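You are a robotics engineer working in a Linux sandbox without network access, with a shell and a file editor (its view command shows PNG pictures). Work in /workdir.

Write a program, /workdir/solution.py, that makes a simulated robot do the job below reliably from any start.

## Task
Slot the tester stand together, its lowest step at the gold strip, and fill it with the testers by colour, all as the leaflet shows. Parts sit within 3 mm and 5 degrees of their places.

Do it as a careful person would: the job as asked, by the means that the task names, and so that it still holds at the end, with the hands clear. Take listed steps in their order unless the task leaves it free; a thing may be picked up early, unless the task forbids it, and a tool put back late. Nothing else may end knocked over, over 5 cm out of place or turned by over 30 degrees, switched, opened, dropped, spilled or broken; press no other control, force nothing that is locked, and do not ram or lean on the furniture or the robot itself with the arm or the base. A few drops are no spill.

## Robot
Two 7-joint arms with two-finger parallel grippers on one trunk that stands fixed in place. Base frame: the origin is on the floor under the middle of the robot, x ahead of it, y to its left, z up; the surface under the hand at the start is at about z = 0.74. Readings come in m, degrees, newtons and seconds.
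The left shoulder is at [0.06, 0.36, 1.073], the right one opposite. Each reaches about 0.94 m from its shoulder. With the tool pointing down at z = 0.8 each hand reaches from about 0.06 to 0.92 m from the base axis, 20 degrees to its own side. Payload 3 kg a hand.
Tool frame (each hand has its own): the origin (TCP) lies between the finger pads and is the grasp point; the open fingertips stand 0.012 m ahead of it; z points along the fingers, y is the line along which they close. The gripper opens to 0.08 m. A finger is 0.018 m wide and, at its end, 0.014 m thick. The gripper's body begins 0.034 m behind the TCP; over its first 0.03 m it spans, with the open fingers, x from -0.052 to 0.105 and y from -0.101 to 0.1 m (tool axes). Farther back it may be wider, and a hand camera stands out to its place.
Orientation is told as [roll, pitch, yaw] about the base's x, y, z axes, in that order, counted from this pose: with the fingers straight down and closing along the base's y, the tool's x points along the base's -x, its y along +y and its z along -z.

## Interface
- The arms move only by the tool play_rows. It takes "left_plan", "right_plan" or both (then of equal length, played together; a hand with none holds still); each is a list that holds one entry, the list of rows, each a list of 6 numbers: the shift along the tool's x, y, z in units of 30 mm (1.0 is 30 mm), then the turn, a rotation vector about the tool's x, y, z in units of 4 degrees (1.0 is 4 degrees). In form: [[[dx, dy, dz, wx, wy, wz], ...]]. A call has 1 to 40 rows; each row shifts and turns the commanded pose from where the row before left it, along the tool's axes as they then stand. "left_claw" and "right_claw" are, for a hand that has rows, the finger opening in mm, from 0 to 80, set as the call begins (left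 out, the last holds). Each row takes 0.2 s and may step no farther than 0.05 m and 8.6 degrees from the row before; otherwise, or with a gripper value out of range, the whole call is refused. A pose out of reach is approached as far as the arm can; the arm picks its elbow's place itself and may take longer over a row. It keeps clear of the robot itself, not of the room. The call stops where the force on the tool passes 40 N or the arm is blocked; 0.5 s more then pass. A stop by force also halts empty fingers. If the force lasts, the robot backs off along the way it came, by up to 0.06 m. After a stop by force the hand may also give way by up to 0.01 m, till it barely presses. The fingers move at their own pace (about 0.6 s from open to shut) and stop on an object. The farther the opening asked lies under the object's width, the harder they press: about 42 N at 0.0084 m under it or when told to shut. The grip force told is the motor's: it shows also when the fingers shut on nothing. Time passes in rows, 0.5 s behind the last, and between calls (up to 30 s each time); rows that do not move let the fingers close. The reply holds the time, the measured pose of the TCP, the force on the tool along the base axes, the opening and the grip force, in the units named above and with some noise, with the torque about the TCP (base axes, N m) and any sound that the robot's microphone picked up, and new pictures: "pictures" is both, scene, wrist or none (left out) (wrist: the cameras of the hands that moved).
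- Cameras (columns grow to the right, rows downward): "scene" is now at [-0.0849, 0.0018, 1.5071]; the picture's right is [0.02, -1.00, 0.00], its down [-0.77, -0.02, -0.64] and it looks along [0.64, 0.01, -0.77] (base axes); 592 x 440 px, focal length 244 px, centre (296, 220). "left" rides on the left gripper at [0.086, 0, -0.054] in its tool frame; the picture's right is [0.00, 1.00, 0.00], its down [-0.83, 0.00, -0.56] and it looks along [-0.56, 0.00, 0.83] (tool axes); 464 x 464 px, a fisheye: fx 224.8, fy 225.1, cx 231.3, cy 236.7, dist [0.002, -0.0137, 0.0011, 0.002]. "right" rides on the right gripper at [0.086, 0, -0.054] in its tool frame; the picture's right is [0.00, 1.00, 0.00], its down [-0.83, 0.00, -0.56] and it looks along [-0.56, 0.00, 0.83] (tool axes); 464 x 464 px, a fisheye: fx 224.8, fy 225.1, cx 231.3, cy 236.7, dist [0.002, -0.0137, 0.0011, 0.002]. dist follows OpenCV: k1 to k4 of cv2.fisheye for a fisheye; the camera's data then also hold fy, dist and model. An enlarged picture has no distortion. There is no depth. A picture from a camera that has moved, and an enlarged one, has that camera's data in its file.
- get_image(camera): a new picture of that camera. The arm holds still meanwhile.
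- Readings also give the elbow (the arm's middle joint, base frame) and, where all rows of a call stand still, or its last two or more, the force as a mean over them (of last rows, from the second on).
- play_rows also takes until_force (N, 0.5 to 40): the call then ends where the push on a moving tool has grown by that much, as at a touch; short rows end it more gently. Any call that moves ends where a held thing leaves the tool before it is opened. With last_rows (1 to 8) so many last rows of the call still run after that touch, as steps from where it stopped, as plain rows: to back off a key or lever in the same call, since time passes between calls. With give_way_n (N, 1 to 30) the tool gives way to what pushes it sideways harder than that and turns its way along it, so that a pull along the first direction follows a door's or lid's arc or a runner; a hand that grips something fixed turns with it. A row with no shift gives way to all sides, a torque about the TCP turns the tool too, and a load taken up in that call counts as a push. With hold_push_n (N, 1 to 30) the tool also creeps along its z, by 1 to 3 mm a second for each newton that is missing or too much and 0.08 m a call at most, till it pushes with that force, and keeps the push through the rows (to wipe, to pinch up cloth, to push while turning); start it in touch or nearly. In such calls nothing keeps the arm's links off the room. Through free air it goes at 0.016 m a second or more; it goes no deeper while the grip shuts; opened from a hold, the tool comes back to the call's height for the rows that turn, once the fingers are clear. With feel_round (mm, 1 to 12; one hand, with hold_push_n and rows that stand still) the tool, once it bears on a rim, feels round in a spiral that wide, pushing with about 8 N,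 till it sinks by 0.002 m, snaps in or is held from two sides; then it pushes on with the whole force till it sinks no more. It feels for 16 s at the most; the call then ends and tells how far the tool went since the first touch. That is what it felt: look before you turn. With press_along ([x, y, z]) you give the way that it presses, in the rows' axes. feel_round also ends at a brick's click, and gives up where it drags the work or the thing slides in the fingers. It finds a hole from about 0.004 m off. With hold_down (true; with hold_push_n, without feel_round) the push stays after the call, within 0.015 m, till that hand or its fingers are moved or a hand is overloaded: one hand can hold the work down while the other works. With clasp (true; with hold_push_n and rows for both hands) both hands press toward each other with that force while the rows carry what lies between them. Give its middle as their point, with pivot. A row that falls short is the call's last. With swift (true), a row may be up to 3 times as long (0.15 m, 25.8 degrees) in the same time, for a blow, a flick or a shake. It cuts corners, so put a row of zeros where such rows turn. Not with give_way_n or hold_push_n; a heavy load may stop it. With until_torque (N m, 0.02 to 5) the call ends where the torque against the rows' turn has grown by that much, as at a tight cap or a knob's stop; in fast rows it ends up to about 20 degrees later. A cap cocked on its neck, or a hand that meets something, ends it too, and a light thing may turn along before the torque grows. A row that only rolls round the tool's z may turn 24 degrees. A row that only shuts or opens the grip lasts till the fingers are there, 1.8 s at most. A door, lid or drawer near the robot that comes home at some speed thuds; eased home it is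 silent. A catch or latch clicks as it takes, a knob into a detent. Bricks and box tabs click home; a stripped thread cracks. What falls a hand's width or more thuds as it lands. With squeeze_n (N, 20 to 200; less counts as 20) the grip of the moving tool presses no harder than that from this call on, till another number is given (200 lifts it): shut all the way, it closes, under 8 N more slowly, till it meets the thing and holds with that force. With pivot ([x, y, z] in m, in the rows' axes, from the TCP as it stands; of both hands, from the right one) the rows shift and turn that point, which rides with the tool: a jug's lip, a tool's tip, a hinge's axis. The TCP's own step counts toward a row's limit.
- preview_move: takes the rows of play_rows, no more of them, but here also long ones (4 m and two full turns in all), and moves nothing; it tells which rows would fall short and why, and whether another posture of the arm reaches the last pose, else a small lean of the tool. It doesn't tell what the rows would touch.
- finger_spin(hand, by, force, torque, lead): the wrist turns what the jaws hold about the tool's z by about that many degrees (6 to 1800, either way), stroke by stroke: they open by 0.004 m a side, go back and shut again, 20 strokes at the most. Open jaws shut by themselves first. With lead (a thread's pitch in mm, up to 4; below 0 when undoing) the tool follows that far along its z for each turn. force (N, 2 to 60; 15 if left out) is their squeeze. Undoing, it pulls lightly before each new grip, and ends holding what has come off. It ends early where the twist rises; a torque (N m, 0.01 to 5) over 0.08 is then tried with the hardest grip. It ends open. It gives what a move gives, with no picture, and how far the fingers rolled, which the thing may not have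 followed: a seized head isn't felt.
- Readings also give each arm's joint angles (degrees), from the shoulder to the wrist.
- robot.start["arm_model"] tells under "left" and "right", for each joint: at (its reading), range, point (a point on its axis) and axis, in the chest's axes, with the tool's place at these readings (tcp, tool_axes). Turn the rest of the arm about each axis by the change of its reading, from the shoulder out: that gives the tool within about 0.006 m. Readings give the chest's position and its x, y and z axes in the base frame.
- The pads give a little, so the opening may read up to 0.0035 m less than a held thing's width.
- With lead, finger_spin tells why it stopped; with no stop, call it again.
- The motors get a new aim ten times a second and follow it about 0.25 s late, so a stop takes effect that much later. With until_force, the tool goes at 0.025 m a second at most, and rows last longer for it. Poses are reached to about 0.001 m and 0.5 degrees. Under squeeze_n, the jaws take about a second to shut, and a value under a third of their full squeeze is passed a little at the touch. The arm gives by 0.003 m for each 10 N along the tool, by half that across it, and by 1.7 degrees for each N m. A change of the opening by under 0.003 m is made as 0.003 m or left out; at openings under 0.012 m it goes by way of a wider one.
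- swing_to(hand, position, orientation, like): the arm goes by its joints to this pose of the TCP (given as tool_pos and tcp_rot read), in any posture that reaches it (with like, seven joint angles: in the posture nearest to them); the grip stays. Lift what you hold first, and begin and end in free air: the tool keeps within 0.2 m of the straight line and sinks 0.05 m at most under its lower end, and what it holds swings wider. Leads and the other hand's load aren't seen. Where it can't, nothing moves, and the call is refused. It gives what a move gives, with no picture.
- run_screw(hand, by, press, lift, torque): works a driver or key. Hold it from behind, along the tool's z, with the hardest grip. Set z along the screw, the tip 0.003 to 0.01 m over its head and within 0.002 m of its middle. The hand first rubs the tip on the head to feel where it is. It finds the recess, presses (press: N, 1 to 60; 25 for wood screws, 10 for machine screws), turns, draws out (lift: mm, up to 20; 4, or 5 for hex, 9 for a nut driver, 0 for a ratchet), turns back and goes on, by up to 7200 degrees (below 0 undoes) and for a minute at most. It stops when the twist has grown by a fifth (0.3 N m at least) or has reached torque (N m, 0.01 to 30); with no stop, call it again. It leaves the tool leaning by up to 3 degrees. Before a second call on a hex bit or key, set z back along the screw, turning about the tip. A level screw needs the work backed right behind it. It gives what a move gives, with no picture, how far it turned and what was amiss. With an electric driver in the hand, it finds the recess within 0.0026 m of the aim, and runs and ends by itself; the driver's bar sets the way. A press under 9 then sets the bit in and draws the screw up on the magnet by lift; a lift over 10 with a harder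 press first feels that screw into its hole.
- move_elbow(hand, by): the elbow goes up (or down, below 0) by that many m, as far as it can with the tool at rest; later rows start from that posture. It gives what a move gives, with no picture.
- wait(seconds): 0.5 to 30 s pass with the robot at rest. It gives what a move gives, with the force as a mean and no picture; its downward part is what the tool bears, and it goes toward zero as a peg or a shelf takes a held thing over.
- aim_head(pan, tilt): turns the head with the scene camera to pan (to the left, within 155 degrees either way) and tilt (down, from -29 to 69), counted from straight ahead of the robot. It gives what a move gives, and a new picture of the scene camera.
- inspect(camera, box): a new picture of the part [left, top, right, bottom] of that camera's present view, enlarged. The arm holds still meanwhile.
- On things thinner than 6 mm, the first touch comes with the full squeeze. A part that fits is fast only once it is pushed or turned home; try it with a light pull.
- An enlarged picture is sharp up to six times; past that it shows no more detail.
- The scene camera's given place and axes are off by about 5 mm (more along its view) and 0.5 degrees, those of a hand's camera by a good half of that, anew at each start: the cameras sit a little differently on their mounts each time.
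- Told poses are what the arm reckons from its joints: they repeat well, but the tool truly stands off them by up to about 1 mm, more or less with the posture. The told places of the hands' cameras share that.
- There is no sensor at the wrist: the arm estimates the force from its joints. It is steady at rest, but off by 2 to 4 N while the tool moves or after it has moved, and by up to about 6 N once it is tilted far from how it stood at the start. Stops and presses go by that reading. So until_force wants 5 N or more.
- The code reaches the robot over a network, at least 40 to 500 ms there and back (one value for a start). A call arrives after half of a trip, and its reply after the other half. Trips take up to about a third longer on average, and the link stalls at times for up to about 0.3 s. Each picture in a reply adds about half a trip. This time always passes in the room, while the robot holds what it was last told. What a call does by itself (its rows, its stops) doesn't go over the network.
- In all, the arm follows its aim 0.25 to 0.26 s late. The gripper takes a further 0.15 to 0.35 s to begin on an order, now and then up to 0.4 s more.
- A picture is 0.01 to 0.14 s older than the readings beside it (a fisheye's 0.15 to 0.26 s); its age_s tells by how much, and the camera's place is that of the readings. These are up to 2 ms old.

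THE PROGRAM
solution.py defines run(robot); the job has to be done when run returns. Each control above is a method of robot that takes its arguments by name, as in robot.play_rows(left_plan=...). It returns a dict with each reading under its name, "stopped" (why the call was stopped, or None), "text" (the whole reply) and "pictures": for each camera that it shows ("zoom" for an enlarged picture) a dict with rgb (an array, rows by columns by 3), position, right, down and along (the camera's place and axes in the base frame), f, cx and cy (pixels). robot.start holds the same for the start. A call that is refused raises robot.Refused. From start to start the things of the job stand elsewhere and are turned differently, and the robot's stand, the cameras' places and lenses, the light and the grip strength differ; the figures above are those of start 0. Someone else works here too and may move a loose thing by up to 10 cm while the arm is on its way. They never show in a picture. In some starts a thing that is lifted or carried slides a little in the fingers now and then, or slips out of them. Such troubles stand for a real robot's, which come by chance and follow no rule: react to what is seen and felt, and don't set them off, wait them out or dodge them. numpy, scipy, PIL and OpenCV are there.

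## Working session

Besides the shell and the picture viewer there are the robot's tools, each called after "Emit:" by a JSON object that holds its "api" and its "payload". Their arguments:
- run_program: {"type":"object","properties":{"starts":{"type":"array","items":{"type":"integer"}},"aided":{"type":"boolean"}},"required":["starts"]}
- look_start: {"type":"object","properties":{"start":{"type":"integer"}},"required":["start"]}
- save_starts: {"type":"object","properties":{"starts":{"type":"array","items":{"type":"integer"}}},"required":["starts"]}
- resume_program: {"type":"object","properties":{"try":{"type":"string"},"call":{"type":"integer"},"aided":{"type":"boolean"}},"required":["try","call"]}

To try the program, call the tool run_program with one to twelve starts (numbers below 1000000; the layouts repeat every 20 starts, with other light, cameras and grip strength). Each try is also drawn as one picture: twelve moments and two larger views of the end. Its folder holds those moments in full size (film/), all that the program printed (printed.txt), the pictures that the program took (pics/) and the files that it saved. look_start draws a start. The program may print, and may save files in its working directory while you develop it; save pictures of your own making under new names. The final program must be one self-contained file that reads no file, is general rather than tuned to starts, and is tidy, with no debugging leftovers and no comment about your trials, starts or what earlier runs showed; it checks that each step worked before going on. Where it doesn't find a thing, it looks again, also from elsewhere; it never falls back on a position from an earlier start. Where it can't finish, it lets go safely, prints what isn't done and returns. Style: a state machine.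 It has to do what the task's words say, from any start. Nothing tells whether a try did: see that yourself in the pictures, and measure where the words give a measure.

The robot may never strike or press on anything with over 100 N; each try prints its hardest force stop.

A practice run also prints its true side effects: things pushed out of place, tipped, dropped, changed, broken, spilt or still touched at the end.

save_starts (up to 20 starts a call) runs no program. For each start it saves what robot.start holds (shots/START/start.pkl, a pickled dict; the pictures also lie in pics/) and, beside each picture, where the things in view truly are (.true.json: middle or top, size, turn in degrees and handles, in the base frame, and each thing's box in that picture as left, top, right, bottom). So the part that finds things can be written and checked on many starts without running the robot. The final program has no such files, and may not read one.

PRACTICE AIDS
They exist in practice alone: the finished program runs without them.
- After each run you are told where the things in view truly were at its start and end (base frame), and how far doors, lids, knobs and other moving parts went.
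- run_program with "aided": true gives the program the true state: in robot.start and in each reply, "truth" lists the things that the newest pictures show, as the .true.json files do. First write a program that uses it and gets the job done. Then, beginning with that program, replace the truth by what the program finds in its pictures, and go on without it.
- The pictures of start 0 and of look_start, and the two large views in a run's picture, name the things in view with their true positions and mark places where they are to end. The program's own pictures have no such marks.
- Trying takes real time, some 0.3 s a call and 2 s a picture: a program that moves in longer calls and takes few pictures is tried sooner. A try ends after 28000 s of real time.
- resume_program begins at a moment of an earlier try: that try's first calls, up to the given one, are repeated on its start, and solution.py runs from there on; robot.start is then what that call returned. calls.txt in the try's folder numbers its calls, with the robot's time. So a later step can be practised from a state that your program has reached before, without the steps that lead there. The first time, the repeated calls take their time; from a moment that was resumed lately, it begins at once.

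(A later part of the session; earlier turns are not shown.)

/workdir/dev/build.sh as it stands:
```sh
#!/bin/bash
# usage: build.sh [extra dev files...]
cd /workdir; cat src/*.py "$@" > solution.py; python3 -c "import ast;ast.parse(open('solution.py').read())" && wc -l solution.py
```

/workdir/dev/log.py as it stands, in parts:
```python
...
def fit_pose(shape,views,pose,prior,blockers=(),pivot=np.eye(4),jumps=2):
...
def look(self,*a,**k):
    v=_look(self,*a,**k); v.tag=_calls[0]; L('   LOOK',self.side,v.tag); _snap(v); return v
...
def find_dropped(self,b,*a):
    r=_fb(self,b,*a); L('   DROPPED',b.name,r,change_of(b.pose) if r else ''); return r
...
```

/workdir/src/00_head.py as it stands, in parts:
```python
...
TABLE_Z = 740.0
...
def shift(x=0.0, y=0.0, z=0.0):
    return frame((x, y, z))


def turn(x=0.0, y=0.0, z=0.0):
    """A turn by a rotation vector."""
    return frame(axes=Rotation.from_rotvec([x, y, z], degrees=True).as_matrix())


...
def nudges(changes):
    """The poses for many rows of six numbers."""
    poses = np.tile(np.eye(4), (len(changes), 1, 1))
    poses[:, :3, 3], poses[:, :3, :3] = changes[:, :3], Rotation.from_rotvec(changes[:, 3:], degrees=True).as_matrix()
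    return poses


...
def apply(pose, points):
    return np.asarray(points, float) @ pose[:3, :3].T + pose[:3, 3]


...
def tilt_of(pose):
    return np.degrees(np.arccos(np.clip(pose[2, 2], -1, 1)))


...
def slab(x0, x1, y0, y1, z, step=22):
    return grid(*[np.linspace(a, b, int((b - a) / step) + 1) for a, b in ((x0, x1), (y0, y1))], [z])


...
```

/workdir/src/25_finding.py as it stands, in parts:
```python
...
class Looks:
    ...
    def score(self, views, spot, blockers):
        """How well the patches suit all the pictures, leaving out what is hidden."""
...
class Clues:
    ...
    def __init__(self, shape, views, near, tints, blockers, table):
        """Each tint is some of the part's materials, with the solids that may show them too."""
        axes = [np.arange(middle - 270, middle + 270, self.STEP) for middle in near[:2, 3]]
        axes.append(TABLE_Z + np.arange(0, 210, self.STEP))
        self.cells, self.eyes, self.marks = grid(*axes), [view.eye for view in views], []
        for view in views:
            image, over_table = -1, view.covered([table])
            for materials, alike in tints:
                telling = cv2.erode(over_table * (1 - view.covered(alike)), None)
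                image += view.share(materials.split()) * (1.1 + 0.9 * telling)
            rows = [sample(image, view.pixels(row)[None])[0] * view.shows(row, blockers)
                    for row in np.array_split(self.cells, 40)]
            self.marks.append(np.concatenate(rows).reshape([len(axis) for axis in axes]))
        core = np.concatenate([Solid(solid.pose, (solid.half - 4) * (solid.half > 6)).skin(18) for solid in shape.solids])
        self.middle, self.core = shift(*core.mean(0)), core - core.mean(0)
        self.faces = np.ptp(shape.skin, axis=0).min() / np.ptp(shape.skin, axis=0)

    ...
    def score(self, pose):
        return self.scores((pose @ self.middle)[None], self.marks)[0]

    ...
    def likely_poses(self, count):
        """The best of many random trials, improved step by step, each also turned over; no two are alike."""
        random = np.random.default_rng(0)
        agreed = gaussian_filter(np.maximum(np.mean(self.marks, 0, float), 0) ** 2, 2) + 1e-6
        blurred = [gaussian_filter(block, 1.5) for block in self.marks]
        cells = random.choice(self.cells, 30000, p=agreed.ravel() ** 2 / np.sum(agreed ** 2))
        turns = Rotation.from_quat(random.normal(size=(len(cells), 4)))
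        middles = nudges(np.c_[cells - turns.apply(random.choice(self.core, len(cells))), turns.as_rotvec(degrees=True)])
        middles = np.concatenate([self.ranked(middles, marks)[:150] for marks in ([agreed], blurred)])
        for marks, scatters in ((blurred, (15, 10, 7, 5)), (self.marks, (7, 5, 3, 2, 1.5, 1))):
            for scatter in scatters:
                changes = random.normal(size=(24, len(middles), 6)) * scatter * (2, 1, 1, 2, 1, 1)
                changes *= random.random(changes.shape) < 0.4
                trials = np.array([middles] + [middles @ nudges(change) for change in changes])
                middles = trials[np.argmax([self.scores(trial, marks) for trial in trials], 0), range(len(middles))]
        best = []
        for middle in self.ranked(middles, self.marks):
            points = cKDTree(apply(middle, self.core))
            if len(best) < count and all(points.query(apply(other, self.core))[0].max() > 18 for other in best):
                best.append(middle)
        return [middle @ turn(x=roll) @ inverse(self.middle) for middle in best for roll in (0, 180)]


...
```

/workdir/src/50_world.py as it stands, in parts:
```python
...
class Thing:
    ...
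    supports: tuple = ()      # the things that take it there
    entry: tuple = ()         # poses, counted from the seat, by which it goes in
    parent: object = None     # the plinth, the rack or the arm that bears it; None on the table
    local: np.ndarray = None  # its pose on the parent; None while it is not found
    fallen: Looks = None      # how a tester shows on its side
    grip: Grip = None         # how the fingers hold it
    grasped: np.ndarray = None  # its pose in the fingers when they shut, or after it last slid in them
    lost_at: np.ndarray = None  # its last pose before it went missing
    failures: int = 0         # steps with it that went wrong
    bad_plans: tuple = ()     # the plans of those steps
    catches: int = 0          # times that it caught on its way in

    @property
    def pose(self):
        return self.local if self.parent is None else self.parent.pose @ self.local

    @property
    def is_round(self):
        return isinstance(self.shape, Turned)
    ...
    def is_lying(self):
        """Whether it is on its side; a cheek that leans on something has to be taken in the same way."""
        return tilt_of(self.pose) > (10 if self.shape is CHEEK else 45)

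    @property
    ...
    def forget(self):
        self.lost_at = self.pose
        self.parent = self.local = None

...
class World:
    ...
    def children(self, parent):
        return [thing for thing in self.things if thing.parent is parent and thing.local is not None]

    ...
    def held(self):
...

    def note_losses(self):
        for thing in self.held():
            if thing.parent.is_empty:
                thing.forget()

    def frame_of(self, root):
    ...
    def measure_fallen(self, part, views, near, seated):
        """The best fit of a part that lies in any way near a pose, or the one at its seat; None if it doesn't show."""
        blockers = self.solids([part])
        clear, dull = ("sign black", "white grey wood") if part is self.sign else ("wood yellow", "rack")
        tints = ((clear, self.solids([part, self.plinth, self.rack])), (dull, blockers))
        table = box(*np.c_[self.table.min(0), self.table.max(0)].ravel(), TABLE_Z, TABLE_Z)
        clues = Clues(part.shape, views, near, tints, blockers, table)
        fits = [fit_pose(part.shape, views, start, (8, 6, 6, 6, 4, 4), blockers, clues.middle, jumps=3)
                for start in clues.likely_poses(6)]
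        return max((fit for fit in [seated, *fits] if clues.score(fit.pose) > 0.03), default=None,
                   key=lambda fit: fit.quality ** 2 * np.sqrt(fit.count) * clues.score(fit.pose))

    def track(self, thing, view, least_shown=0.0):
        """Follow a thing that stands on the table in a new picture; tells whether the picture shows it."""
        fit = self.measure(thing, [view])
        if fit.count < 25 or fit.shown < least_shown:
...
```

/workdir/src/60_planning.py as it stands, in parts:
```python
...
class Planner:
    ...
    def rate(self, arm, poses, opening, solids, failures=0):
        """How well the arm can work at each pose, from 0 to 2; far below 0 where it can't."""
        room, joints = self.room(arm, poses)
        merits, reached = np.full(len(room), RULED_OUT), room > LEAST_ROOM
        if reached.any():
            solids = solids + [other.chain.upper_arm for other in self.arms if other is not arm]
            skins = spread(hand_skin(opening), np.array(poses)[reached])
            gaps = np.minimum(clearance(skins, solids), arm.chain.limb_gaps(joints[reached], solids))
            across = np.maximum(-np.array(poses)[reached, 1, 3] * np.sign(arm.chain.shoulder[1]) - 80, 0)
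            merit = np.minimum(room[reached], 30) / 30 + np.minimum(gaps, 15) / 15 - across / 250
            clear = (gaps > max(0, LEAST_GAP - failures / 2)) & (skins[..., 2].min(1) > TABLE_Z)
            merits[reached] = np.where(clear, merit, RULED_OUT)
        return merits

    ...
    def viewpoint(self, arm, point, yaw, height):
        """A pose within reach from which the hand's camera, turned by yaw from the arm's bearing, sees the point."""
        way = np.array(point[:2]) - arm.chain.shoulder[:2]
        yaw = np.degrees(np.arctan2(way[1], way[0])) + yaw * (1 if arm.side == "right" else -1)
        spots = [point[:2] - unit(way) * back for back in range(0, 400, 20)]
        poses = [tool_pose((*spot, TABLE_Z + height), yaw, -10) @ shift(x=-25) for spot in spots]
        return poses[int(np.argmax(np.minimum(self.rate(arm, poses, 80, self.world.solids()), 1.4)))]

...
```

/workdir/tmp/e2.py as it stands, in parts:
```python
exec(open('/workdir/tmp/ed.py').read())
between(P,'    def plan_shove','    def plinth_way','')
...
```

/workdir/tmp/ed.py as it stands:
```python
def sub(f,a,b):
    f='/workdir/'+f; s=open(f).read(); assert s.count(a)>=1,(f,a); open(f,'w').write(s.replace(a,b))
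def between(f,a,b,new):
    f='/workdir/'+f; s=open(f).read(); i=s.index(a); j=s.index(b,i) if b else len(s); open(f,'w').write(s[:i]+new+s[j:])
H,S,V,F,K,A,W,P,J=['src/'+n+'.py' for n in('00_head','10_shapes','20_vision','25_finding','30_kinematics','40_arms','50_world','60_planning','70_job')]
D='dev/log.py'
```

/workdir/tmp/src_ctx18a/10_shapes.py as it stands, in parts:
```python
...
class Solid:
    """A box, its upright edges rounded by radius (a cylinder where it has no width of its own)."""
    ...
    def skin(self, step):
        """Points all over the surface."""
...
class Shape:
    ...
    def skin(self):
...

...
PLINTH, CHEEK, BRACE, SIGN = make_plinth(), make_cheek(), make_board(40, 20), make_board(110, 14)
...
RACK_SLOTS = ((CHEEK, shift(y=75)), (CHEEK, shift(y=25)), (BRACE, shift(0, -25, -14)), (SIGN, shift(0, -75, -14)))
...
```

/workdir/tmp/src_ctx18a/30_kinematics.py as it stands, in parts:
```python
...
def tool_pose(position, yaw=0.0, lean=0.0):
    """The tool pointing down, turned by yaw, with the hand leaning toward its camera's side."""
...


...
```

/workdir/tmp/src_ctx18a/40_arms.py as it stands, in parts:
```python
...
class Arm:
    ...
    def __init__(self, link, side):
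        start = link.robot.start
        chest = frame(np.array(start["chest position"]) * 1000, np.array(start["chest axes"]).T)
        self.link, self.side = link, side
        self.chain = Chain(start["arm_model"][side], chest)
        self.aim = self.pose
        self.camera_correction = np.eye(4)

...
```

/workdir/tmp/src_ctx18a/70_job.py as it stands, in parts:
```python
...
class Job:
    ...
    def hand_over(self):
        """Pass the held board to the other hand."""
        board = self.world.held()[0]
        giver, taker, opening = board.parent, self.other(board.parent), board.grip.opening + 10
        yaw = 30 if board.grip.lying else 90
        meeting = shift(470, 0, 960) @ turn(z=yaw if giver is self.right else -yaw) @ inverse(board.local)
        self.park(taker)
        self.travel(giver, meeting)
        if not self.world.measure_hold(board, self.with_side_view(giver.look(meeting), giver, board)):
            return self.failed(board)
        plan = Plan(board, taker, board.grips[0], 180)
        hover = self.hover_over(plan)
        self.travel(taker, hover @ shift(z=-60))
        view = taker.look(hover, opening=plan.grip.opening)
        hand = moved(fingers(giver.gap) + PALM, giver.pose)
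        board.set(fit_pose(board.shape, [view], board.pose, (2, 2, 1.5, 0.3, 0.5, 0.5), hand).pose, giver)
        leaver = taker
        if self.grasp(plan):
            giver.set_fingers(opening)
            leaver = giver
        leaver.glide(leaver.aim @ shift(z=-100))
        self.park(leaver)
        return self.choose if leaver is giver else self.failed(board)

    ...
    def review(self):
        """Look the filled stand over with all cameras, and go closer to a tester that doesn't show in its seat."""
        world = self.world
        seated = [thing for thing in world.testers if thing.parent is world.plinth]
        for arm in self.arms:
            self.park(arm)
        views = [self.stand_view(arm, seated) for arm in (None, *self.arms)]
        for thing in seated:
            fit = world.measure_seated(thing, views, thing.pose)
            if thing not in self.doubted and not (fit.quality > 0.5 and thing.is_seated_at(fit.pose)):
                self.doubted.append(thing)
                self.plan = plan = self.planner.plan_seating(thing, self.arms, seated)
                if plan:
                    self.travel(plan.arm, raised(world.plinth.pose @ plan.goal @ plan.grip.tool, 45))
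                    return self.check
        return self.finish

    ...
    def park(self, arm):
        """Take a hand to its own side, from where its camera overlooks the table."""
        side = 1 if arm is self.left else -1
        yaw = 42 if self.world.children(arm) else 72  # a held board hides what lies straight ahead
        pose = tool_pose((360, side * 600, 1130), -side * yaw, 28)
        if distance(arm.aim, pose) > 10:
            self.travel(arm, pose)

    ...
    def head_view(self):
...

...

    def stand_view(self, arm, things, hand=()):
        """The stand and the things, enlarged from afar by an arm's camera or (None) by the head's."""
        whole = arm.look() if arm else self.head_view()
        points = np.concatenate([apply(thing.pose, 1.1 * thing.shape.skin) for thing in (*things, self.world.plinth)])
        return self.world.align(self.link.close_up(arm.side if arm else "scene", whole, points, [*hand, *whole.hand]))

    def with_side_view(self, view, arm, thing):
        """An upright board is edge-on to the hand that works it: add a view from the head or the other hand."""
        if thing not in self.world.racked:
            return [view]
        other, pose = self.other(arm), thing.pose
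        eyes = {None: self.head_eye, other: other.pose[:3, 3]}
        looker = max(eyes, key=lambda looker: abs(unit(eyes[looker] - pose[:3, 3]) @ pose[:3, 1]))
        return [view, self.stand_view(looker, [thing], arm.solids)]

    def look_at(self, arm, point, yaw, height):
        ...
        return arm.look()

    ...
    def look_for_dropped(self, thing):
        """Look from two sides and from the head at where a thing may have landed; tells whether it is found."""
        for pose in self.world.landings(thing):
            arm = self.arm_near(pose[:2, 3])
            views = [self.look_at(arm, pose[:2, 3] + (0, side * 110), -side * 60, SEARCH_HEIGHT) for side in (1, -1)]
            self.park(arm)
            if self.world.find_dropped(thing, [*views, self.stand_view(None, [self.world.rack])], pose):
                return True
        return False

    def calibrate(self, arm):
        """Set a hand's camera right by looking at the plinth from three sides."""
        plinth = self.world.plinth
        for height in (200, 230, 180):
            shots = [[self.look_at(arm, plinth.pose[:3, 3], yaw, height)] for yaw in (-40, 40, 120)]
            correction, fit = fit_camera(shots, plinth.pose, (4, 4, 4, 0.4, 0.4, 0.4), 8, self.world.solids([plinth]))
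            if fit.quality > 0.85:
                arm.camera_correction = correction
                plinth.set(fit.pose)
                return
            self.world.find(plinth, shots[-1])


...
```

```bash
cd /workdir; cat src/20_vision.py; cat tmp/fd/h.py tmp/fd/t2.py tmp/fd/t3.py; cat dev/drop.py dev/drop2.py dev/drop3.py dev/flat.py
```

```text
# ---------------------------------------------------------------------------------------------------
# Pictures
# ---------------------------------------------------------------------------------------------------

TABLE_RGB = np.array([116, 140, 165], np.float32) / 255
# Hue, saturation and brightness of each material, once a picture is balanced on the table's blue.
COLOURS = {
    "table": (210, 0.30, 0.60), "shade": (212, 0.30, 0.38), "wood": (39, 0.40, 0.68), "walnut": (23, 0.37, 0.32),
    "rack": (31, 0.48, 0.42), "sign": (110, 0.18, 0.20), "white": (60, 0.04, 0.80), "grey": (60, 0.04, 0.50),
    "yellow": (45, 0.69, 0.72), "green": (112, 0.32, 0.58), "pink": (340, 0.29, 0.72), "purple": (264, 0.44, 0.52),
    "teal": (178, 0.55, 0.52), "black": (220, 0.06, 0.21), "brown": (17, 0.52, 0.33), "red": (2, 0.63, 0.50),
    "orange": (28, 0.70, 0.62), "blue": (228, 0.55, 0.48),
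}


def sample(image, pixels):
    """The image's values at an array of pixels with three axes; 0 outside."""
    pixels = np.clip(pixels, -1e4, 1e4).astype(np.float32)
    return cv2.remap(image, pixels[..., 0], pixels[..., 1], cv2.INTER_LINEAR)


class View:
    """A picture, with the pose of its camera and the solids of the hand that carries it."""

    def __init__(self, picture, correction=np.eye(4), hand=()):
        self.rgb = np.asarray(picture["rgb"], np.float32) / 255
        axes = np.array([picture["right"], picture["down"], picture["along"]], float).T
        self.told = frame(np.array(picture["position"]) * 1000, Rotation.from_matrix(axes).as_matrix())
        self.pose = self.told @ correction
        self.focal = np.array([picture["f"], picture.get("fy", picture["f"])], float)
        self.centre = np.array([picture["cx"], picture["cy"]], float)
        self.distortion = picture["dist"] if picture.get("model") == "fisheye" else None
        self.size = np.array(self.rgb.shape[1::-1])
        self.hand = list(hand)

    @property
    def eye(self):
        return self.pose[:3, 3]

    def project(self, points):
        """Pixels of points that are given in the camera's axes."""
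        if self.distortion is None:
            return self.centre + self.focal * points[..., :2] / np.maximum(points[..., 2:], 1e-3)
        radius = np.maximum(np.hypot(points[..., 0], points[..., 1]), 1e-9)
        angle = np.minimum(np.arctan2(radius, points[..., 2]), 1.5)
        bent = angle * (1 + sum(k * angle ** (2 * i + 2) for i, k in enumerate(self.distortion)))
        return self.centre + self.focal * points[..., :2] * (bent / radius)[..., None]

    def pixels(self, points):
        return self.project(apply(inverse(self.pose), points))

    def contains(self, pixels, margin=3):
        inside = ((pixels > margin) & (pixels < self.size - 1 - margin)).all(-1)
        if self.distortion is not None:
            inside &= np.linalg.norm(pixels - self.centre, axis=-1) < self.size[0] / 2 + 14 - margin
        return inside

    def shows(self, points, blockers):
        """Which of the points are in sight."""
        seen = sample(self.free, self.pixels(points)[None])[0] > 0.99
        for solid in blockers:
            seen &= ~solid.hides(self.eye, points + unit(self.eye - points), grow=-0.2)
        return seen

    def covered(self, solids):
        """1 where the solids are in the picture, else 0; drawn in strips, since a fisheye bends their edges."""
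        mask = np.zeros(self.size[::-1], np.float32)
        for solid in solids:
            pixels = np.clip(self.pixels(solid.skin(8)), -1e4, 1e4).round().astype(np.int32)
            pixels = pixels[np.argsort(pixels[:, 0])]
            for first in range(0, len(pixels), 100):
                cv2.fillConvexPoly(mask, cv2.convexHull(pixels[first:first + 170]), 1)
        return mask

    def share(self, materials):
        return sum(self.materials[name] for name in materials) * self.free

    @cached_property
    def free(self):
        """1 where the picture shows the room, 0 where it shows the hand or nothing."""
        mask = self.contains(grid(*map(np.arange, self.size)), 0).reshape(self.size).T * (1 - self.covered(self.hand))
        return cv2.erode(mask, np.ones((7, 7), np.uint8))

    @cached_property
    def gradient(self):
        """The change of each colour along x and y, as a share of the brightness round about."""
        smooth, level = (cv2.GaussianBlur(self.rgb, (0, 0), blur) for blur in (0.8, 6))
        return [cv2.Sobel(smooth, cv2.CV_32F, dx, 1 - dx, scale=1 / 8) / (level + 0.12) for dx in (1, 0)]

    @cached_property
    def balanced(self):
        """The picture scaled so that the table has its own blue."""
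        pixels = self.pixels(grid(np.arange(300, 800, 8), np.arange(-550, 550, 8), [TABLE_Z]))[None]
        seen = sample(self.rgb, pixels)[sample(self.free, pixels) > 0.99]
        blueness = (seen[:, 2] - seen[:, 0]) / (seen.sum(1) + 0.1)
        if len(seen) < 30:
            return self.rgb
        table = seen[blueness > np.percentile(blueness, 90) - 0.045]
        return cv2.GaussianBlur(self.rgb, (0, 0), 0.6) * TABLE_RGB / np.median(table, 0)

    @cached_property
    def materials(self):
        """For each material, how likely each pixel shows it."""
        hue, saturation, brightness = cv2.split(cv2.cvtColor(self.balanced.astype(np.float32), cv2.COLOR_RGB2HSV))
        hue, brightness = np.radians(hue), np.log(brightness + 0.04)
        likely = {}
        for name, (h, s, v) in COLOURS.items():
            off_hue = 2 * saturation * s * (1 - np.cos(hue - np.float32(np.radians(h)))) / 0.055 ** 2
            off_saturation = ((saturation - s) / (0.05 + 0.1 * s)) ** 2
            off_brightness = ((brightness - np.float32(np.log(v + 0.04))) / 0.24) ** 2
            likely[name] = (1 + (off_hue + off_saturation + off_brightness) / 8) ** -5
        total = sum(likely.values()) + 0.002
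        return {name: (value / total).astype(np.float32) for name, value in likely.items()}


# ---------------------------------------------------------------------------------------------------
# Measuring things, by their edges
# ---------------------------------------------------------------------------------------------------

@dataclass
class Fit:
    pose: np.ndarray
    quality: float  # the share of the expected edges that the pictures show
    count: int      # how many edge samples were expected
    shown: float = 1.0  # their share of those that would show if nothing hid them

    def beats(self, other):
        """Whether this fit is clearly the better one."""
        return self.quality > other.quality + 0.1 and self.quality * self.count > 1.15 * other.quality * other.count


def edge_profiles(view, pixels, normals, reach):
    """The strength (0 to 1) of edges found across each expected edge, and their exact offsets."""
    offsets = np.arange(-reach - 1, reach + 2)
    line = pixels[:, None] + offsets[:, None] * normals[:, None]
    tangents = normals[:, ::-1] * (1, -1)
    gx, gy = (sum(sample(part, line + along * tangents[:, None]) for along in (-1.5, 0, 1.5)) / 3
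              for part in view.gradient)
    across, along = (np.linalg.norm(gx * way[:, :1, None] + gy * way[:, 1:, None], axis=-1)
                     for way in (normals, tangents))
    before, here, after = across[:, :-2], across[:, 1:-1], across[:, 2:]
    clean = np.maximum(here - 1.5 * along[:, 1:-1], 0) ** 2
    strength = clean / (clean + 0.025 ** 2) * (here > before) * (here >= after) * view.contains(line[:, 1:-1])
    return strength, offsets[1:-1] + 0.5 * (after - before) / np.maximum(2 * here - before - after, 1e-9)


def gather_edges(shape, views, placing, guess, spread, blockers):
    """For the shape's edges in sight: how they move with each unknown, and the edges found near them."""
    found = []
    for view in views:
        to_camera = placing(guess, view)
        points, tangents = shape.edges(inverse(to_camera)[:3, 3])
        pixels = view.project(apply(to_camera, points))
        ways = view.project(apply(to_camera, points + 0.1 * tangents)) - pixels
        lengths = np.linalg.norm(ways, axis=1) * np.linalg.norm(apply(to_camera, points), axis=1)
        seen = view.contains(pixels) & (lengths > 0.02 * view.focal[0])  # an edge seen end-on tells nothing
        in_room = apply(view.pose @ to_camera, points)
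        for solid in list(blockers) + view.hand:
            seen &= ~solid.hides(view.eye, in_room + 1.0 * unit(view.eye - in_room), grow=-0.2)
        if seen.any():
            points, pixels, normals = points[seen], pixels[seen], unit(ways[seen, ::-1] * (1, -1))
            nudged = [view.project(apply(placing(guess + 0.01 * step, view), points)) for step in np.eye(len(guess))]
            slopes = [((there - pixels) * normals).sum(1) * 100 for there in nudged]
            found.append((view, pixels, normals, np.array(slopes).T))
    if not found:
        return None
    slopes = np.concatenate([item[3] for item in found])
    reach = int(np.clip(2.2 * np.percentile(np.linalg.norm(slopes * spread, axis=1), 85), 5, 60))
    profiles = [edge_profiles(view, pixels, normals, reach) for view, pixels, normals, _ in found]
    return slopes, np.concatenate([p[0] for p in profiles]), np.concatenate([p[1] for p in profiles])


def best_jump(slopes, strength, spread, guess, prior):
    """The change of the unknowns that lays most expected edges on found ones, by narrowing random trials."""
    random = np.random.default_rng(0)
    chosen = random.permutation(len(slopes))[:450]
    slopes, strength, reach = slopes[chosen], strength[chosen].astype(np.float32), strength.shape[1] // 2
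    width = max(1.0, 0.2 * np.median(np.linalg.norm(slopes * spread, axis=1)))
    seeds, scatter = np.zeros((1, len(spread))), spread
    for _ in range(5):
        trials = seeds[random.integers(len(seeds), size=2500)] + random.normal(size=(2500, len(spread))) * scatter
        trials = np.concatenate([seeds, trials])
        padded = np.pad(strength, ((0, 0), (int(3 * width) + 2,) * 2))
        near = np.max([np.roll(padded, k, 1) * np.exp(-0.5 * (k / width) ** 2)
                       for k in range(-int(2.5 * width), int(2.5 * width) + 1)], 0)
        columns = np.clip((trials @ slopes.T + reach + int(3 * width) + 2.5).astype(int), 0, near.shape[1] - 1)
        scores = near[np.arange(len(slopes)), columns].mean(1) - 0.002 * (((guess + trials) / prior) ** 2).sum(1)
        seeds = trials[np.argsort(-scores)[:25]]
        scatter, width = scatter * 0.45, max(0.9, width * 0.7)
    return seeds[0]


def fit_edges(shape, views, placing, prior, blockers=(), jumps=2):
    """Fit unknowns, expected near 0 within prior, where placing(unknowns, view) puts the shape in a camera."""
    prior = np.maximum(np.array(prior, float), 1e-4)
    guess = np.zeros(len(prior))
    for share in [1, 0.4, 0.4][:jumps] + [0, 0]:
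        edges = gather_edges(shape, views, placing, guess, prior * share, blockers)
        if edges is None or len(edges[0]) < 12:
            return guess, 0.0, 0
        slopes, strength, offsets = edges
        change = best_jump(slopes, strength, prior * share, guess, prior) if share else np.zeros(len(prior))
        for width in (1.5, 1.0, 0.8, 0.7, 0.7):
            misses = offsets - (slopes @ change)[:, None]
            match = strength * np.exp(-0.5 * (misses / width) ** 2)
            weights, misses = match.max(1), misses[np.arange(len(match)), match.argmax(1)]
            weighted = slopes.T * weights * min(1, 400 / len(weights))  # samples along an edge err alike
            change += np.linalg.solve(weighted @ slopes + np.diag(prior ** -2.0),
                                      weighted @ misses - (guess + change) / prior ** 2)
        guess, matched = guess + change, (np.abs(misses) < 1.0) & (weights > 0.15)
    telling = slopes[:, :2] ** 2 + 1e-9  # a shape that is off along one way still matches the edges that run that way
    return guess, float(min(matched.mean(), 0.2 + (matched @ telling / telling.sum(0)).min())), len(matched)


def fit_pose(shape, views, pose, prior, blockers=(), pivot=np.eye(4), jumps=2):
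    """Measure a thing expected at pose; prior tells how far it may be off along and about the pivot's axes."""
    def placed(change):
        return pose @ pivot @ nudge(change) @ inverse(pivot)

    change, quality, count = fit_edges(shape, views, lambda change, view: inverse(view.pose) @ placed(change),
                                       prior, blockers, jumps)
    unhidden = max(len(shape.edges(apply(inverse(placed(change)), view.eye))[0]) for view in views)
    return Fit(placed(change), quality, count, count / max(unhidden, 1))


def fit_plinth(shot, plinth, blockers):
    """Where the plinth seems to be, in views from a camera that is not yet set right."""
    fits = []
    for offset in ((0, 0), *circle(22, 6)):
        fits.append(fit_pose(PLINTH, shot, shift(*offset) @ plinth, (10, 10, 10, 0.5, 0.5, 1.5), blockers, jumps=3))
        if fits[-1].quality > 0.85:
            break
    return max(fits, key=lambda fit: fit.quality)


def fit_camera(shots, plinth, camera_prior, play, blockers):
    """Correct a camera by its shots of the plinth, each a list of views from one place; the plinth may be off by play.

    Sets the views right, and gives the camera's correction and the plinth's fit.
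    """
    def placing(change, view):
        return inverse(view.told @ nudge(change[:6])) @ plinth @ nudge(change[6:])

    def misses(change):
        return np.r_[np.ravel([apply(placing(change, shot[0]), corners) - there for shot, there in zip(shots, seen)]),
                     change / prior]

    prior = np.array([*camera_prior, play, play, 0.5, 1e-3, 1e-3, play / 4])
    corners, views = slab(-135, 135, -112, 112, 0, 200), sum(shots, [])
    seen = [apply(inverse(shot[0].pose) @ fit_plinth(shot, plinth, blockers).pose, corners) for shot in shots]
    rough = least_squares(misses, np.zeros(12), x_scale=prior).x
    fine, quality, count = fit_edges(PLINTH, views, lambda change, view: placing(rough + change, view),
                                     prior, blockers, jumps=0)
    change = rough + fine
    for view in views:
        view.pose = view.told @ nudge(change[:6])
    return nudge(change[:6]), Fit(plinth @ nudge(change[6:] * (1, 1, 0, 0, 0, 1)), quality, count)
exec(open('/workdir/tmp/st.py').read())
import time
CASES=pickle.load(open('/workdir/tmp/fd/cases.pkl','rb'))
def setup(c):
    W=World(); P={t.name:t for t in W.things}
    for n,p,par in c['things']:
        if p is not None and n in('plinth','rack'): P[n].set(p)
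    for n,p,par in c['things']:
        if p is not None and n not in('plinth','rack'): P[n].set(p,P.get(par))
    t=P[c['name']]; t.parent=t.local=None
    W.table=table_outline(View(load(sorted(glob.glob('/workdir/runs/'+c['run']+'/pics/*_scene.png'))[1])))
    views=[View(load(f),corr,moved(fingers(g)+PALM,tool)) for f,corr,(tool,g) in c['views']]
    views.append(W.align(View(load(c['zoom']),c['scene'])))
    # the point looked at: the middle of the two viewpoints' lines of sight on the table
    spots=[v.eye+v.pose[:3,2]*(740-v.eye[2])/v.pose[2,2] for v in views[:2]]
    near=shift(*np.mean([tool[:3,3] for _,_,(tool,g) in c['views']],0))
    return W,t,views,near
def truth_of(c,t):
    key={'cheek':'cheek','brace':'brace','shelf':'shelf','sign':'sign'}[c['name'].split()[-1]]
    return [(np.array(x['centre'])*1000,x['tilt'],x['yaw']) for x in (c['truth'] or []) if key in x['name']]
def centre(t,p): 
    s=t.shape.skin; return apply(p,(s.min(0)+s.max(0))/2)
def picture(name,views,W,t,poses,size=480):
    ims=[]; B=W.solids([t])
    for v in views:
        px=np.concatenate([v.pixels(apply(p,t.shape.skin)) for p in poses]); c=(px.min(0)+px.max(0))/2; r=max((px.max(0)-px.min(0)).max()*0.65,50); k=size/(2*r)
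        im=cv2.warpAffine((v.rgb[...,::-1]*255).astype(np.uint8),np.array([[k,0,size/2-k*c[0]],[0,k,size/2-k*c[1]]]),(size,size),flags=cv2.INTER_CUBIC)
        for p,col in list(zip(poses,[(0,255,0),(0,0,255),(255,0,255)]))[::-1]:
            P=apply(p,t.shape.edges(apply(inverse(p),v.eye))[0]); P=P[v.shows(P,B)] if len(P) else P
            for u in (v.pixels(P)-c)*k+size/2: cv2.circle(im,(int(u[0]),int(u[1])),1,col,-1)
        ims.append(im)
    im=np.hstack(ims); cv2.putText(im,name.split('/')[-1][:-4],(4,20),0,.7,(0,0,255),2); cv2.imwrite(name,im)
exec(open('/workdir/tmp/fd/h.py').read())
import os
_C=Clues; last=[None]
class Clues(_C):
    def __init__(s,*a):
        s.__dict__=pickle.load(open(f'/workdir/tmp/fd/k_{i}.pkl','rb')); s.marks=[m.astype(np.float32) for m in s.marks]; s.cells=s.cells[0]+5*grid(*map(np.arange,s.marks[0].shape)); last[0]=s
        core = np.concatenate([Solid(solid.pose, (solid.half - 4) * (solid.half > 6)).skin(18) for solid in a[0].solids]); s.middle, s.core = shift(*core.mean(0)), core - core.mean(0)
part=int(sys.argv[1]); cnt={}; ids=[]
for i,c in enumerate(CASES):
    k=(c['run'],c['name']); cnt[k]=cnt.get(k,0)+1
    if cnt[k]<=2: ids.append(i)
ids=[int(a) for a in sys.argv[2:]] or [i for i in ids[part::2] if not os.path.exists(f"/workdir/tmp/fd/r_{i}.pkl")]
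_fp=fit_pose; fits=[]
def fit_pose(*a,**k): f=_fp(*a,**k); fits.append(f); return f
for i in ids:
    c=CASES[i]; W,t,views,near=setup(c); blockers=W.solids([t]); fits.clear()
    if c['old'] is not None and np.linalg.norm(c['old'][:2]-near[:2,3])>130: near=shift(*(c['old'][:3]+[60,-50,0]))
    ok=W.find_dropped(t,views,near); C=last[0]; res=[]
    def add(kind,f): res.append(dict(kind=kind,q=f.quality,n=f.count,shown=f.shown,e=C.score(f.pose),pose=f.pose,ov=t.shape.overlaps(f.pose,blockers)))
    for k,f in enumerate(fits[:]): add('free' if k>=len(fits)-12 else 'seat',f)
    if c['old'] is not None: add('old',_fp(t.shape,views,nudge(c['old']),(1,1,1,1,1,1),blockers,jumps=0))
    pickle.dump(res,open(f'/workdir/tmp/fd/r_{i}.pkl','wb'))
    if len(sys.argv)>2:
        for r in res: print(i,r['kind'],'q %.2f n %d e %.2f'%(r['q'],r['n'],r['e']),centre(t,r['pose']),'tilt %.0f'%tilt_of(r['pose']))
    if ok or c['old'] is not None: picture(f'/workdir/tmp/fd/o_{i}.jpg',views,W,t,([t.pose] if ok else [])+[r['pose'] for r in res if r['kind']=='old'])
exec(open('/workdir/tmp/fd/h.py').read())
import os
W=World(); P={t.name:t for t in W.things}
RULE=lambda r:r['q']**2*r['n']**.5*max(r['e'],0.01)
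for i,c in enumerate(CASES):
    if not os.path.exists(f'/workdir/tmp/fd/r_{i}.pkl'): continue
    t=P[c['name']]; res=pickle.load(open(f'/workdir/tmp/fd/r_{i}.pkl','rb')); old=[r for r in res if r['kind']=='old']; b=max([r for r in res if r['kind']!='old'],key=RULE)
    tr=truth_of(c,t); E=lambda r:min([(np.linalg.norm(a-centre(t,r['pose'])),x) for a,x,_ in tr],default=(-1,-1))
    d=lambda a,b:cKDTree(apply(a['pose'],t.shape.skin)).query(apply(b['pose'],t.shape.skin))[0].max()
    same=old and d(old[0],b)<6 and abs(tilt_of(old[0]['pose'])-tilt_of(b['pose']))<10
    if same and '-a' not in sys.argv and b['q']>.55 and b['e']>.15: continue
    print(i,c['run'][:3]+c['run'][9:].rjust(4),c['name'][:9],b['kind'],'q %.2f n %d e %.2f'%(b['q'],b['n'],b['e']),'OV'*bool(b['ov']),'z %.0f tilt %.0f'%(centre(t,b['pose'])[2],tilt_of(b['pose'])),'| true %.0f/%d'%E(b),'|','same' if same else 'none' if not old else 'old err %.0f tilt %.0f q %.2f e %.2f'%(E(old[0])[0],tilt_of(old[0]['pose']),old[0]['q'],old[0]['e']))

# DEV: let a board go while it is lifted
def dev_setup(J):
    seed=int(abs(J.left.pose[0,3]*100+J.right.pose[1,3]*1000+J.head_eye[0]*1e4))
    rng=np.random.default_rng(seed); W=J.world
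    target=W.brace
    height=float(rng.choice([35,60,100])); off=rng.normal(size=2)*15; take=J.take; done=[]
    def dropping():
        nxt=take()
        if J.plan.thing is target and target.parent is J.plan.arm and not done:
            done.append(1); arm=J.plan.arm; L('DROP',target.name,height); print('DROP',target.name,height)
            arm.glide(shift(*off,height)@arm.aim@turn(x=rng.normal()*6,z=rng.normal()*10))
            try: arm.glide(raised(arm.aim,120),opening=arm.gap+4)
            except Stopped: pass
            arm.aim=arm.pose; arm.set_fingers(0)
            raise Stopped('dev')
        return nxt
    J.take=dropping

# DEV: let each shelf go somewhere on its way to the seat
def dev_setup(J):
    seed=int(abs(J.left.pose[0,3]*100+J.right.pose[1,3]*1000+J.head_eye[0]*1e4))
    rng=np.random.default_rng(seed); W=J.world
    put=J.put; done=[]
    def dropping():
        p=J.plan; t=p.thing
        if t in W.shelves and t not in done:
            done.append(t); arm=p.arm; J.park(J.other(arm))
            goal=raised(W.plinth.pose@p.goal,t.depth+40)@inverse(t.local)
            start,swings=J.planner.route(arm,goal); arm.glide(start)
            way=[start]+[q for poses,_ in swings for q in poses]
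            share=float(rng.choice([0.1,0.2,0.3,0.45,0.6,0.8])); k=max(1,int(round(share*(len(way)-1))))
            L('DROP',t.name,share); print('DROP',t.name,share)
            arm.glide(*way[1:k+1])
            try: arm.glide(raised(arm.aim,40),opening=arm.gap+5)
            except Stopped: pass
            arm.aim=arm.pose; arm.set_fingers(0)
            raise Stopped('dev')
        return put()
    J.put=dropping

# DEV: let each cheek go while it is lifted; stop when both are seated
def dev_setup(J):
    seed=int(abs(J.left.pose[0,3]*100+J.right.pose[1,3]*1000+J.head_eye[0]*1e4))
    rng=np.random.default_rng(seed); W=J.world
    take=J.take; done=[]
    def dropping():
        nxt=take(); t=J.plan.thing
        if t in W.cheeks and t.parent is J.plan.arm and t not in done:
            height=float(rng.choice([15,40,80,120])); off=rng.normal(size=2)*6
            done.append(t); arm=J.plan.arm; L('DROP',t.name,height,off); print('DROP',t.name,height)
            arm.glide(shift(*off,height)@arm.aim@turn(x=rng.normal()*3,z=rng.normal()*3))
            try: arm.glide(raised(arm.aim,100),opening=arm.gap+4)
            except Stopped: pass
            arm.aim=arm.pose; arm.set_fingers(0)
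            raise Stopped('dev')
        return nxt
    J.take=dropping
_waiting=World.waiting
def waiting(self):
    w=_waiting(self)
    return w if (w and w[0].shape is CHEEK) else []
World.waiting=waiting

# DEV: take the sign first and let it go over the rack; go on with the sign alone
def dev_setup(J):
    seed=int(abs(J.left.pose[0,3]*100+J.right.pose[1,3]*1000+J.head_eye[0]*1e4))
    rng=np.random.default_rng(seed); W=J.world
    take=J.take; done=[] if 'RESUME' not in globals() else [1]
    def dropping():
        nxt=take(); t=J.plan.thing
        if t is W.sign and t.parent is J.plan.arm and not done:
            height=float(rng.choice([15,40,80])); off=rng.normal(size=2)*6
            done.append(t); arm=J.plan.arm; L('DROP',t.name,height,off); print('DROP',t.name,height)
            arm.glide(shift(*off,height)@arm.aim@turn(x=rng.normal()*3,z=rng.normal()*3))
            try: arm.glide(raised(arm.aim,100),opening=arm.gap+4)
            except Stopped: pass
            arm.aim=arm.pose; arm.set_fingers(0)
            raise Stopped('dev')
        return nxt
    J.take=dropping
    choose=J.choose
    def choosing():
        J.workplace=None
        W.note_losses()
        if done and (W.sign.local is not None) and (STOP_FOUND or W.sign.parent in J.arms and not W.sign.grip.lying):
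            _save(J); L('END',change_of(W.sign.pose)); return J.report
        return choose()
    J.choose=choosing
    if 'RESUME' in globals(): J.survey=choosing
STOP_FOUND=True
World.waiting=lambda self:[self.sign]
Planner.workplace=lambda self:None
```

```bash
cd /workdir; cat > tmp/e19a.py <<'EOF'
exec(open('/workdir/tmp/ed.py').read())
sub(F,"""        core = np.concatenate([Solid(solid.pose, (solid.half - 4) * (solid.half > 6)).skin(18) for solid in shape.solids])
""","""        core = np.concatenate([Solid(part.pose, (part.half - 4) * (part.half > 6)).skin(18) for part in shape.solids])
""")
sub(F,"""        middles = nudges(np.c_[cells - turns.apply(random.choice(self.core, len(cells))), turns.as_rotvec(degrees=True)])
""","""        places = cells - turns.apply(random.choice(self.core, len(cells)))
        middles = nudges(np.c_[places, turns.as_rotvec(degrees=True)])
""")
# own slot as a candidate
sub(W,"""                for start in clues.likely_poses(6)]
        return max((fit for fit in [seated, *fits] if clues.score(fit.pose) > 0.03), default=None,
                   key=lambda fit: fit.quality ** 2 * np.sqrt(fit.count) * clues.score(fit.pose))
""","""                for start in clues.likely_poses(6)]
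        in_rack = [self.rack.pose @ slot @ shift(along, 0, abs(along) / 2) @ turn(y=-along / 4)
                   for shape, slot in RACK_SLOTS if shape is part.shape for along in (0, 15, -15)]
        fits += [fit_pose(part.shape, views, start, (8, 2, 4, 3, 3, 1), blockers, jumps=3) for start in in_rack]
        return max((fit for fit in [seated, *fits] if clues.score(fit.pose) > 0.03), default=None,
                   key=lambda fit: fit.quality ** 2 * np.sqrt(fit.count * clues.score(fit.pose)))
""")
sub(W,'''        """Whether it is on its side; a cheek that leans on something has to be taken in the same way."""
        return tilt_of(self.pose) > (10 if self.shape is CHEEK else 45)
''','''        """Whether it has to be taken as on its side; so has a cheek that leans on something."""
        return any(grip.lying for grip in self.grips) and tilt_of(self.pose) > (10 if self.shape is CHEEK else 45)
''')
sub(W,"""    failures: int = 0         # steps with it that went wrong
""","""    failures: int = 0         # steps with it that went wrong
    lost_after: int = 0       # how many of them came before it last went missing
""")
sub(W,"""        self.lost_at = self.pose
""","""        self.lost_at, self.lost_after = self.pose, self.failures
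""")
sub(W,"""        for thing in self.held():
            if thing.parent.is_empty:
                thing.forget()
""","""        \"\"\"Forget what has left the fingers, and a part that was found again but can't be got at.\"\"\"
        for thing in self.held():
            if thing.parent.is_empty:
                thing.forget()
        for part in self.children(None) + self.children(self.rack):
            if part in self.parts and part.lost_at is not None and part.failures > part.lost_after + 3:
                part.forget()
""")
sub(W,"""    @property
    def is_round(self):
""","""    @property
    def surroundings(self):
        return apply(self.pose, 1.1 * self.shape.skin)

    @property
    def is_round(self):
""")
sub(A,"""        self.link, self.side = link, side
""","""        self.link, self.side, self.outward = link, side, 1 if side == "left" else -1
""")
sub(P,"* np.sign(arm.chain.shoulder[1]) - 80","* arm.outward - 80")
sub(P,"""        yaw = np.degrees(np.arctan2(way[1], way[0])) + yaw * (1 if arm.side == "right" else -1)
""","""        yaw += np.degrees(np.arctan2(way[1], way[0]))
""")
sub(J,"""        side = 1 if arm is self.left else -1
""","")
sub(J,"tool_pose((360, side * 600, 1130), -side * yaw, 28)","tool_pose((360, arm.outward * 600, 1130), -arm.outward * yaw, 28)")
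sub(J,"turn(z=yaw if giver is self.right else -yaw)","turn(z=-giver.outward * yaw)")
sub(J,"self.look_at(arm, plinth.pose[:3, 3], yaw, height)] for yaw in (-40, 40, 120)]","self.look_at(arm, plinth.pose[:3, 3], arm.outward * yaw, height)] for yaw in (40, -40, -120)]")
sub(J,'''    def stand_view(self, arm, things, hand=()):
        """The stand and the things, enlarged from afar by an arm's camera or (None) by the head's."""
        whole = arm.look() if arm else self.head_view()
        points = np.concatenate([apply(thing.pose, 1.1 * thing.shape.skin) for thing in (*things, self.world.plinth)])
''','''    def stand_view(self, arm, spaces, hand=()):
        """The stand and some sets of points, enlarged from afar by an arm's camera or (None) by the head's."""
        whole = arm.look() if arm else self.head_view()
        points = np.concatenate([*spaces, self.world.plinth.surroundings])
''')
sub(J,"views = [self.stand_view(arm, seated) for arm in (None, *self.arms)]","views = [self.stand_view(arm, [thing.surroundings for thing in seated]) for arm in (None, *self.arms)]")
sub(J,"self.stand_view(looker, [thing], arm.solids)","self.stand_view(looker, [thing.surroundings], arm.solids)")
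sub(J,"""            if self.world.find_dropped(thing, [*views, self.stand_view(None, [self.world.rack])], pose):
""","""            views.append(self.stand_view(None, [slab(-170, 170, -170, 170, TABLE_Z + 50) + (*pose[:2, 3], 0)]))
            if self.world.find_dropped(thing, views, pose):
""")
EOF
python3 tmp/e19a.py; dev/build.sh; awk 'length>120{print FILENAME": "FNR}' src/*.py; grep -n "stand_view\|viewpoint\|look_at" dev/*.py; cat dev/log.py | head -120
```

```text
2222 solution.py


# ===================== DEV LOGGING (not part of the final program) =====================
import time as _time, pickle as _pickle, traceback as _tb
_log=open('log.txt','w'); _J=[None]; _n=[0]; _fits=[]; _calls=[0]
np.set_printoptions(precision=1,suppress=True,linewidth=200)
def L(*a):
    t=_J[0].link.reply['time_s'] if _J[0] else 0
    print('%5.1f #%d'%(t,_calls[0]),*a,file=_log,flush=True)
def _six(p): return np.r_[p[:3,3],yaw_of(p)]
_NAMES={id(v):k for k,v in list(globals().items()) if isinstance(v,Shape)}
_fit_pose=fit_pose
def fit_pose(shape,views,pose,prior,blockers=(),pivot=np.eye(4),jumps=2):
    f=_fit_pose(shape,views,pose,prior,blockers,pivot,jumps)
    if hasattr(views[0],'tag'):
      L('      fit',_NAMES.get(id(shape),'group%d'%len(shape.solids)),'pr',prior[0],'d',change_of(inverse(pose@pivot)@f.pose@pivot),'q %.2f'%f.quality,f.count,'%.1f'%f.shown)
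      for v in views:
        if not hasattr(v,'ov'): v.ov=cv2.resize((v.rgb[...,::-1]*255).astype(np.uint8),None,fx=2,fy=2,interpolation=cv2.INTER_CUBIC)
        P,_=shape.edges(apply(inverse(f.pose),v.eye)); P=apply(f.pose,P); ok=np.ones(len(P),bool)
        for s in list(blockers)+v.hand: ok&=~s.hides(v.eye,P+unit(v.eye-P),-0.2)
        for u in (v.pixels(P[ok])+0.5)*2-0.5:
            if 0<=u[0]<v.ov.shape[1]-1 and 0<=u[1]<v.ov.shape[0]-1: v.ov[int(u[1]+.5),int(u[0]+.5)]=(0,255,0) if f.quality>0.5 else (0,0,255)
        _dirty[v.tag]=v
    return f
_dirty={}
def _flush():
    for k,v in _dirty.items(): cv2.imwrite('ov_%03d.jpg'%k,v.ov,[1,88])
    _dirty.clear()
_look=Arm.look
def look(self,*a,**k):
    v=_look(self,*a,**k); v.tag=_calls[0]; L('   LOOK',self.side,v.tag); _snap(v); return v
Arm.look=look
def _snap(v):
    J=_J[0]; W=J.world
    st={'things':[(t.name,None if t.local is None else t.pose,getattr(t.parent,'name',getattr(t.parent,'side',None))) for t in W.things],
        'corr':{a.side:a.camera_correction for a in J.arms},'scene':J.scene_correction,'tools':{a.side:(a.pose,a.gap,a.joints) for a in J.arms},
        'truth':J.link.reply.get('truth')}
    _pickle.dump(st,open('st_%03d.pkl'%_calls[0],'wb'))
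_call=Link.call
def call(self,control,**a):
    _flush(); _calls[0]+=1
    try: r=_call(self,control,**a)
    except Exception as e: L('   REFUSED',control,e); raise
    side=a.get('hand') or ('left' if 'left_plan' in a else 'right')
    if control not in('aim_head','wait'):
        opt={k:v for k,v in a.items() if k in('until_force','hold_push_n','feel_round','left_claw','right_claw')}
        extra=[l for l in r['text'].split('\n') if not l.startswith(('time_s','left_','right_','chest','head pan','stopped in')) and l.strip() and 'joints allow' not in l]
        L('   ',control[:5],side[0],len(a.get(side+'_plan',[[]])[0]),opt or '',np.array(r[side+'_tool_pos'])*1000,np.array(r[side+'_tcp_rot']),'F',np.array(r[side+'_contact_force']),'gap %.1f'%(r[side+'_finger_gap']*1000),('STOP '+r['stopped'].split('; the commanded')[0].split('): ')[-1][:90]) if r['stopped'] else '',' | '.join(extra)[:200])
    return r
Link.call=call
_close=Link.close_up
def close_up(self,camera,*a):
    _calls[0]+=1; v=_close(self,camera,*a)
    if len(a)>2: v.tag=_calls[0]; L('   SIDE',camera,v.tag,'f %.0f'%v.focal[0])
    return v
Link.close_up=close_up
_find=World.find
def find(self,thing,views,near=None,**k):
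    r=_find(self,thing,views,near,**k)
    if thing.looks is not None: L('   find',thing.name,r,_six(thing.pose) if r else '','LYING' if r and thing.is_lying else '','near' if near is not None else '')
    return r
World.find=find
_fb=World.find_dropped
def find_dropped(self,b,*a):
    r=_fb(self,b,*a); L('   DROPPED',b.name,r,change_of(b.pose) if r else ''); return r
World.find_dropped=find_dropped
_slide=Job.slide_in
def slide_in(self,plan,goal):
    home=goal@inverse(plan.thing.local); _miss[0]=-1
    r=_slide(self,plan,goal); L('   SLIDE',plan.thing.name,plan.arm.side[0],r<=HOME_WITHIN,'end-home',plan.arm.pose[:3,3]-home[:3,3],'miss %.1f'%_miss[0],'fails',plan.thing.failures); return r
_miss=[0]; _tmiss=Thing.height_over
def miss(self,a,b): _miss[0]=_tmiss(self,a,b); return _miss[0]
Thing.height_over=miss
_seated=World.measure_seated
def measure_seated(self,thing,views,seat):
    r=_seated(self,thing,views,seat); L('   SEATED',thing.name,'q %.2f'%r.quality,'h %.1f'%_tmiss(thing,r.pose,seat)); return r
World.measure_seated=measure_seated
_hold=World.measure_hold
def measure_hold(self,thing,view,*a):
    g=thing.grasped; r=_hold(self,thing,view,*a)
    if thing.local is not None and thing.grasped is not g: L('   SLID',thing.name,change_of(thing.grasped@inverse(g)))
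    if not r: L('   HOLD False',thing.name)
    return r
World.measure_hold=measure_hold
Job.slide_in=slide_in
def _pname(p): return getattr(p,'name',getattr(p,'side',None))
def _save(J):
    st={'things':{t.name:(t.local,_pname(t.parent),t.failures) for t in J.world.things},'corr':[a.camera_correction for a in J.arms],
        'aim':[a.aim for a in J.arms],'scene':J.scene_correction,'table':J.world.table,'workplace':J.workplace,'calls':_calls[0],
        'lost':{t.name:(t.lost_at,next((i for i,g in enumerate(t.grips) if g is t.grip),None)) for t in J.world.things},
        'start':{k:J.link.robot.start[k] for k in('arm_model','chest position','chest axes')}}
    _pickle.dump(st,open('job_%03d.pkl'%_calls[0],'wb'))
def _restore(robot,st):
    robot.start.update(st['start']); robot.start['pictures']=robot.aim_head(pan=0,tilt=50)['pictures']; st['table']=st['table'].reshape(-1,2); J=Job(robot); P={_pname(x):x for x in J.world.things+J.arms}; P[None]=None
    for n,(l,p,f) in st['things'].items(): P[n].local,P[n].parent,P[n].grasped,P[n].grip=l,P[p],l,(P[n].grips or [None])[0]
    for n,(l,g) in st.get('lost',{}).items(): P[n].lost_at,P[n].grip=l,None if g is None else P[n].grips[g]
    for a,c,m in zip(J.arms,st['corr'],st['aim']): a.camera_correction,a.aim=c,m
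    J.scene_correction,J.world.table,J.workplace=st['scene'],st['table'],st['workplace']; _calls[0]=st['calls']
    J.survey=J.choose; J.surveyed=True
    return J
def _wrap(name):
    f=getattr(Job,name)
    def g(self,*a,**k):
        p=self.plan; t=_time.process_time()
        L('STATE',name,*((p.thing.name,p.arm.side,'turn',p.turn,'grip',[i for i,x in enumerate(p.thing.grips) if x is p.grip],'seating',p.seating) if p and name in('take','put') else [getattr(x,'name','') for x in a[:1]]))
        if name=='choose': _save(self)
        r=f(self,*a,**k); _flush()
        if name=='survey': L('workplace',None if self.workplace is None else _six(self.workplace))
        return r
    setattr(Job,name,g)
_fc=fit_camera
def fit_camera(*a):
    c,f=_fc(*a); L('   camera',change_of(c),_six(f.pose),'q %.2f'%f.quality); return c,f
for _s in ('recover','set_aside','look_for','report','survey','choose','take','put','check','hand_over','finish','failed','search','draw_plinth','review','relocate','lost','lay_down','shove'):
    if hasattr(Job,_s): _wrap(_s)
def run(robot):
    _J[0]=_restore(robot,_pickle.loads(RESUME)) if 'RESUME' in globals() else Job(robot)
    if 'dev_setup' in globals(): dev_setup(_J[0])
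    try: _J[0].run()
    except BaseException: L(_tb.format_exc()); raise
```

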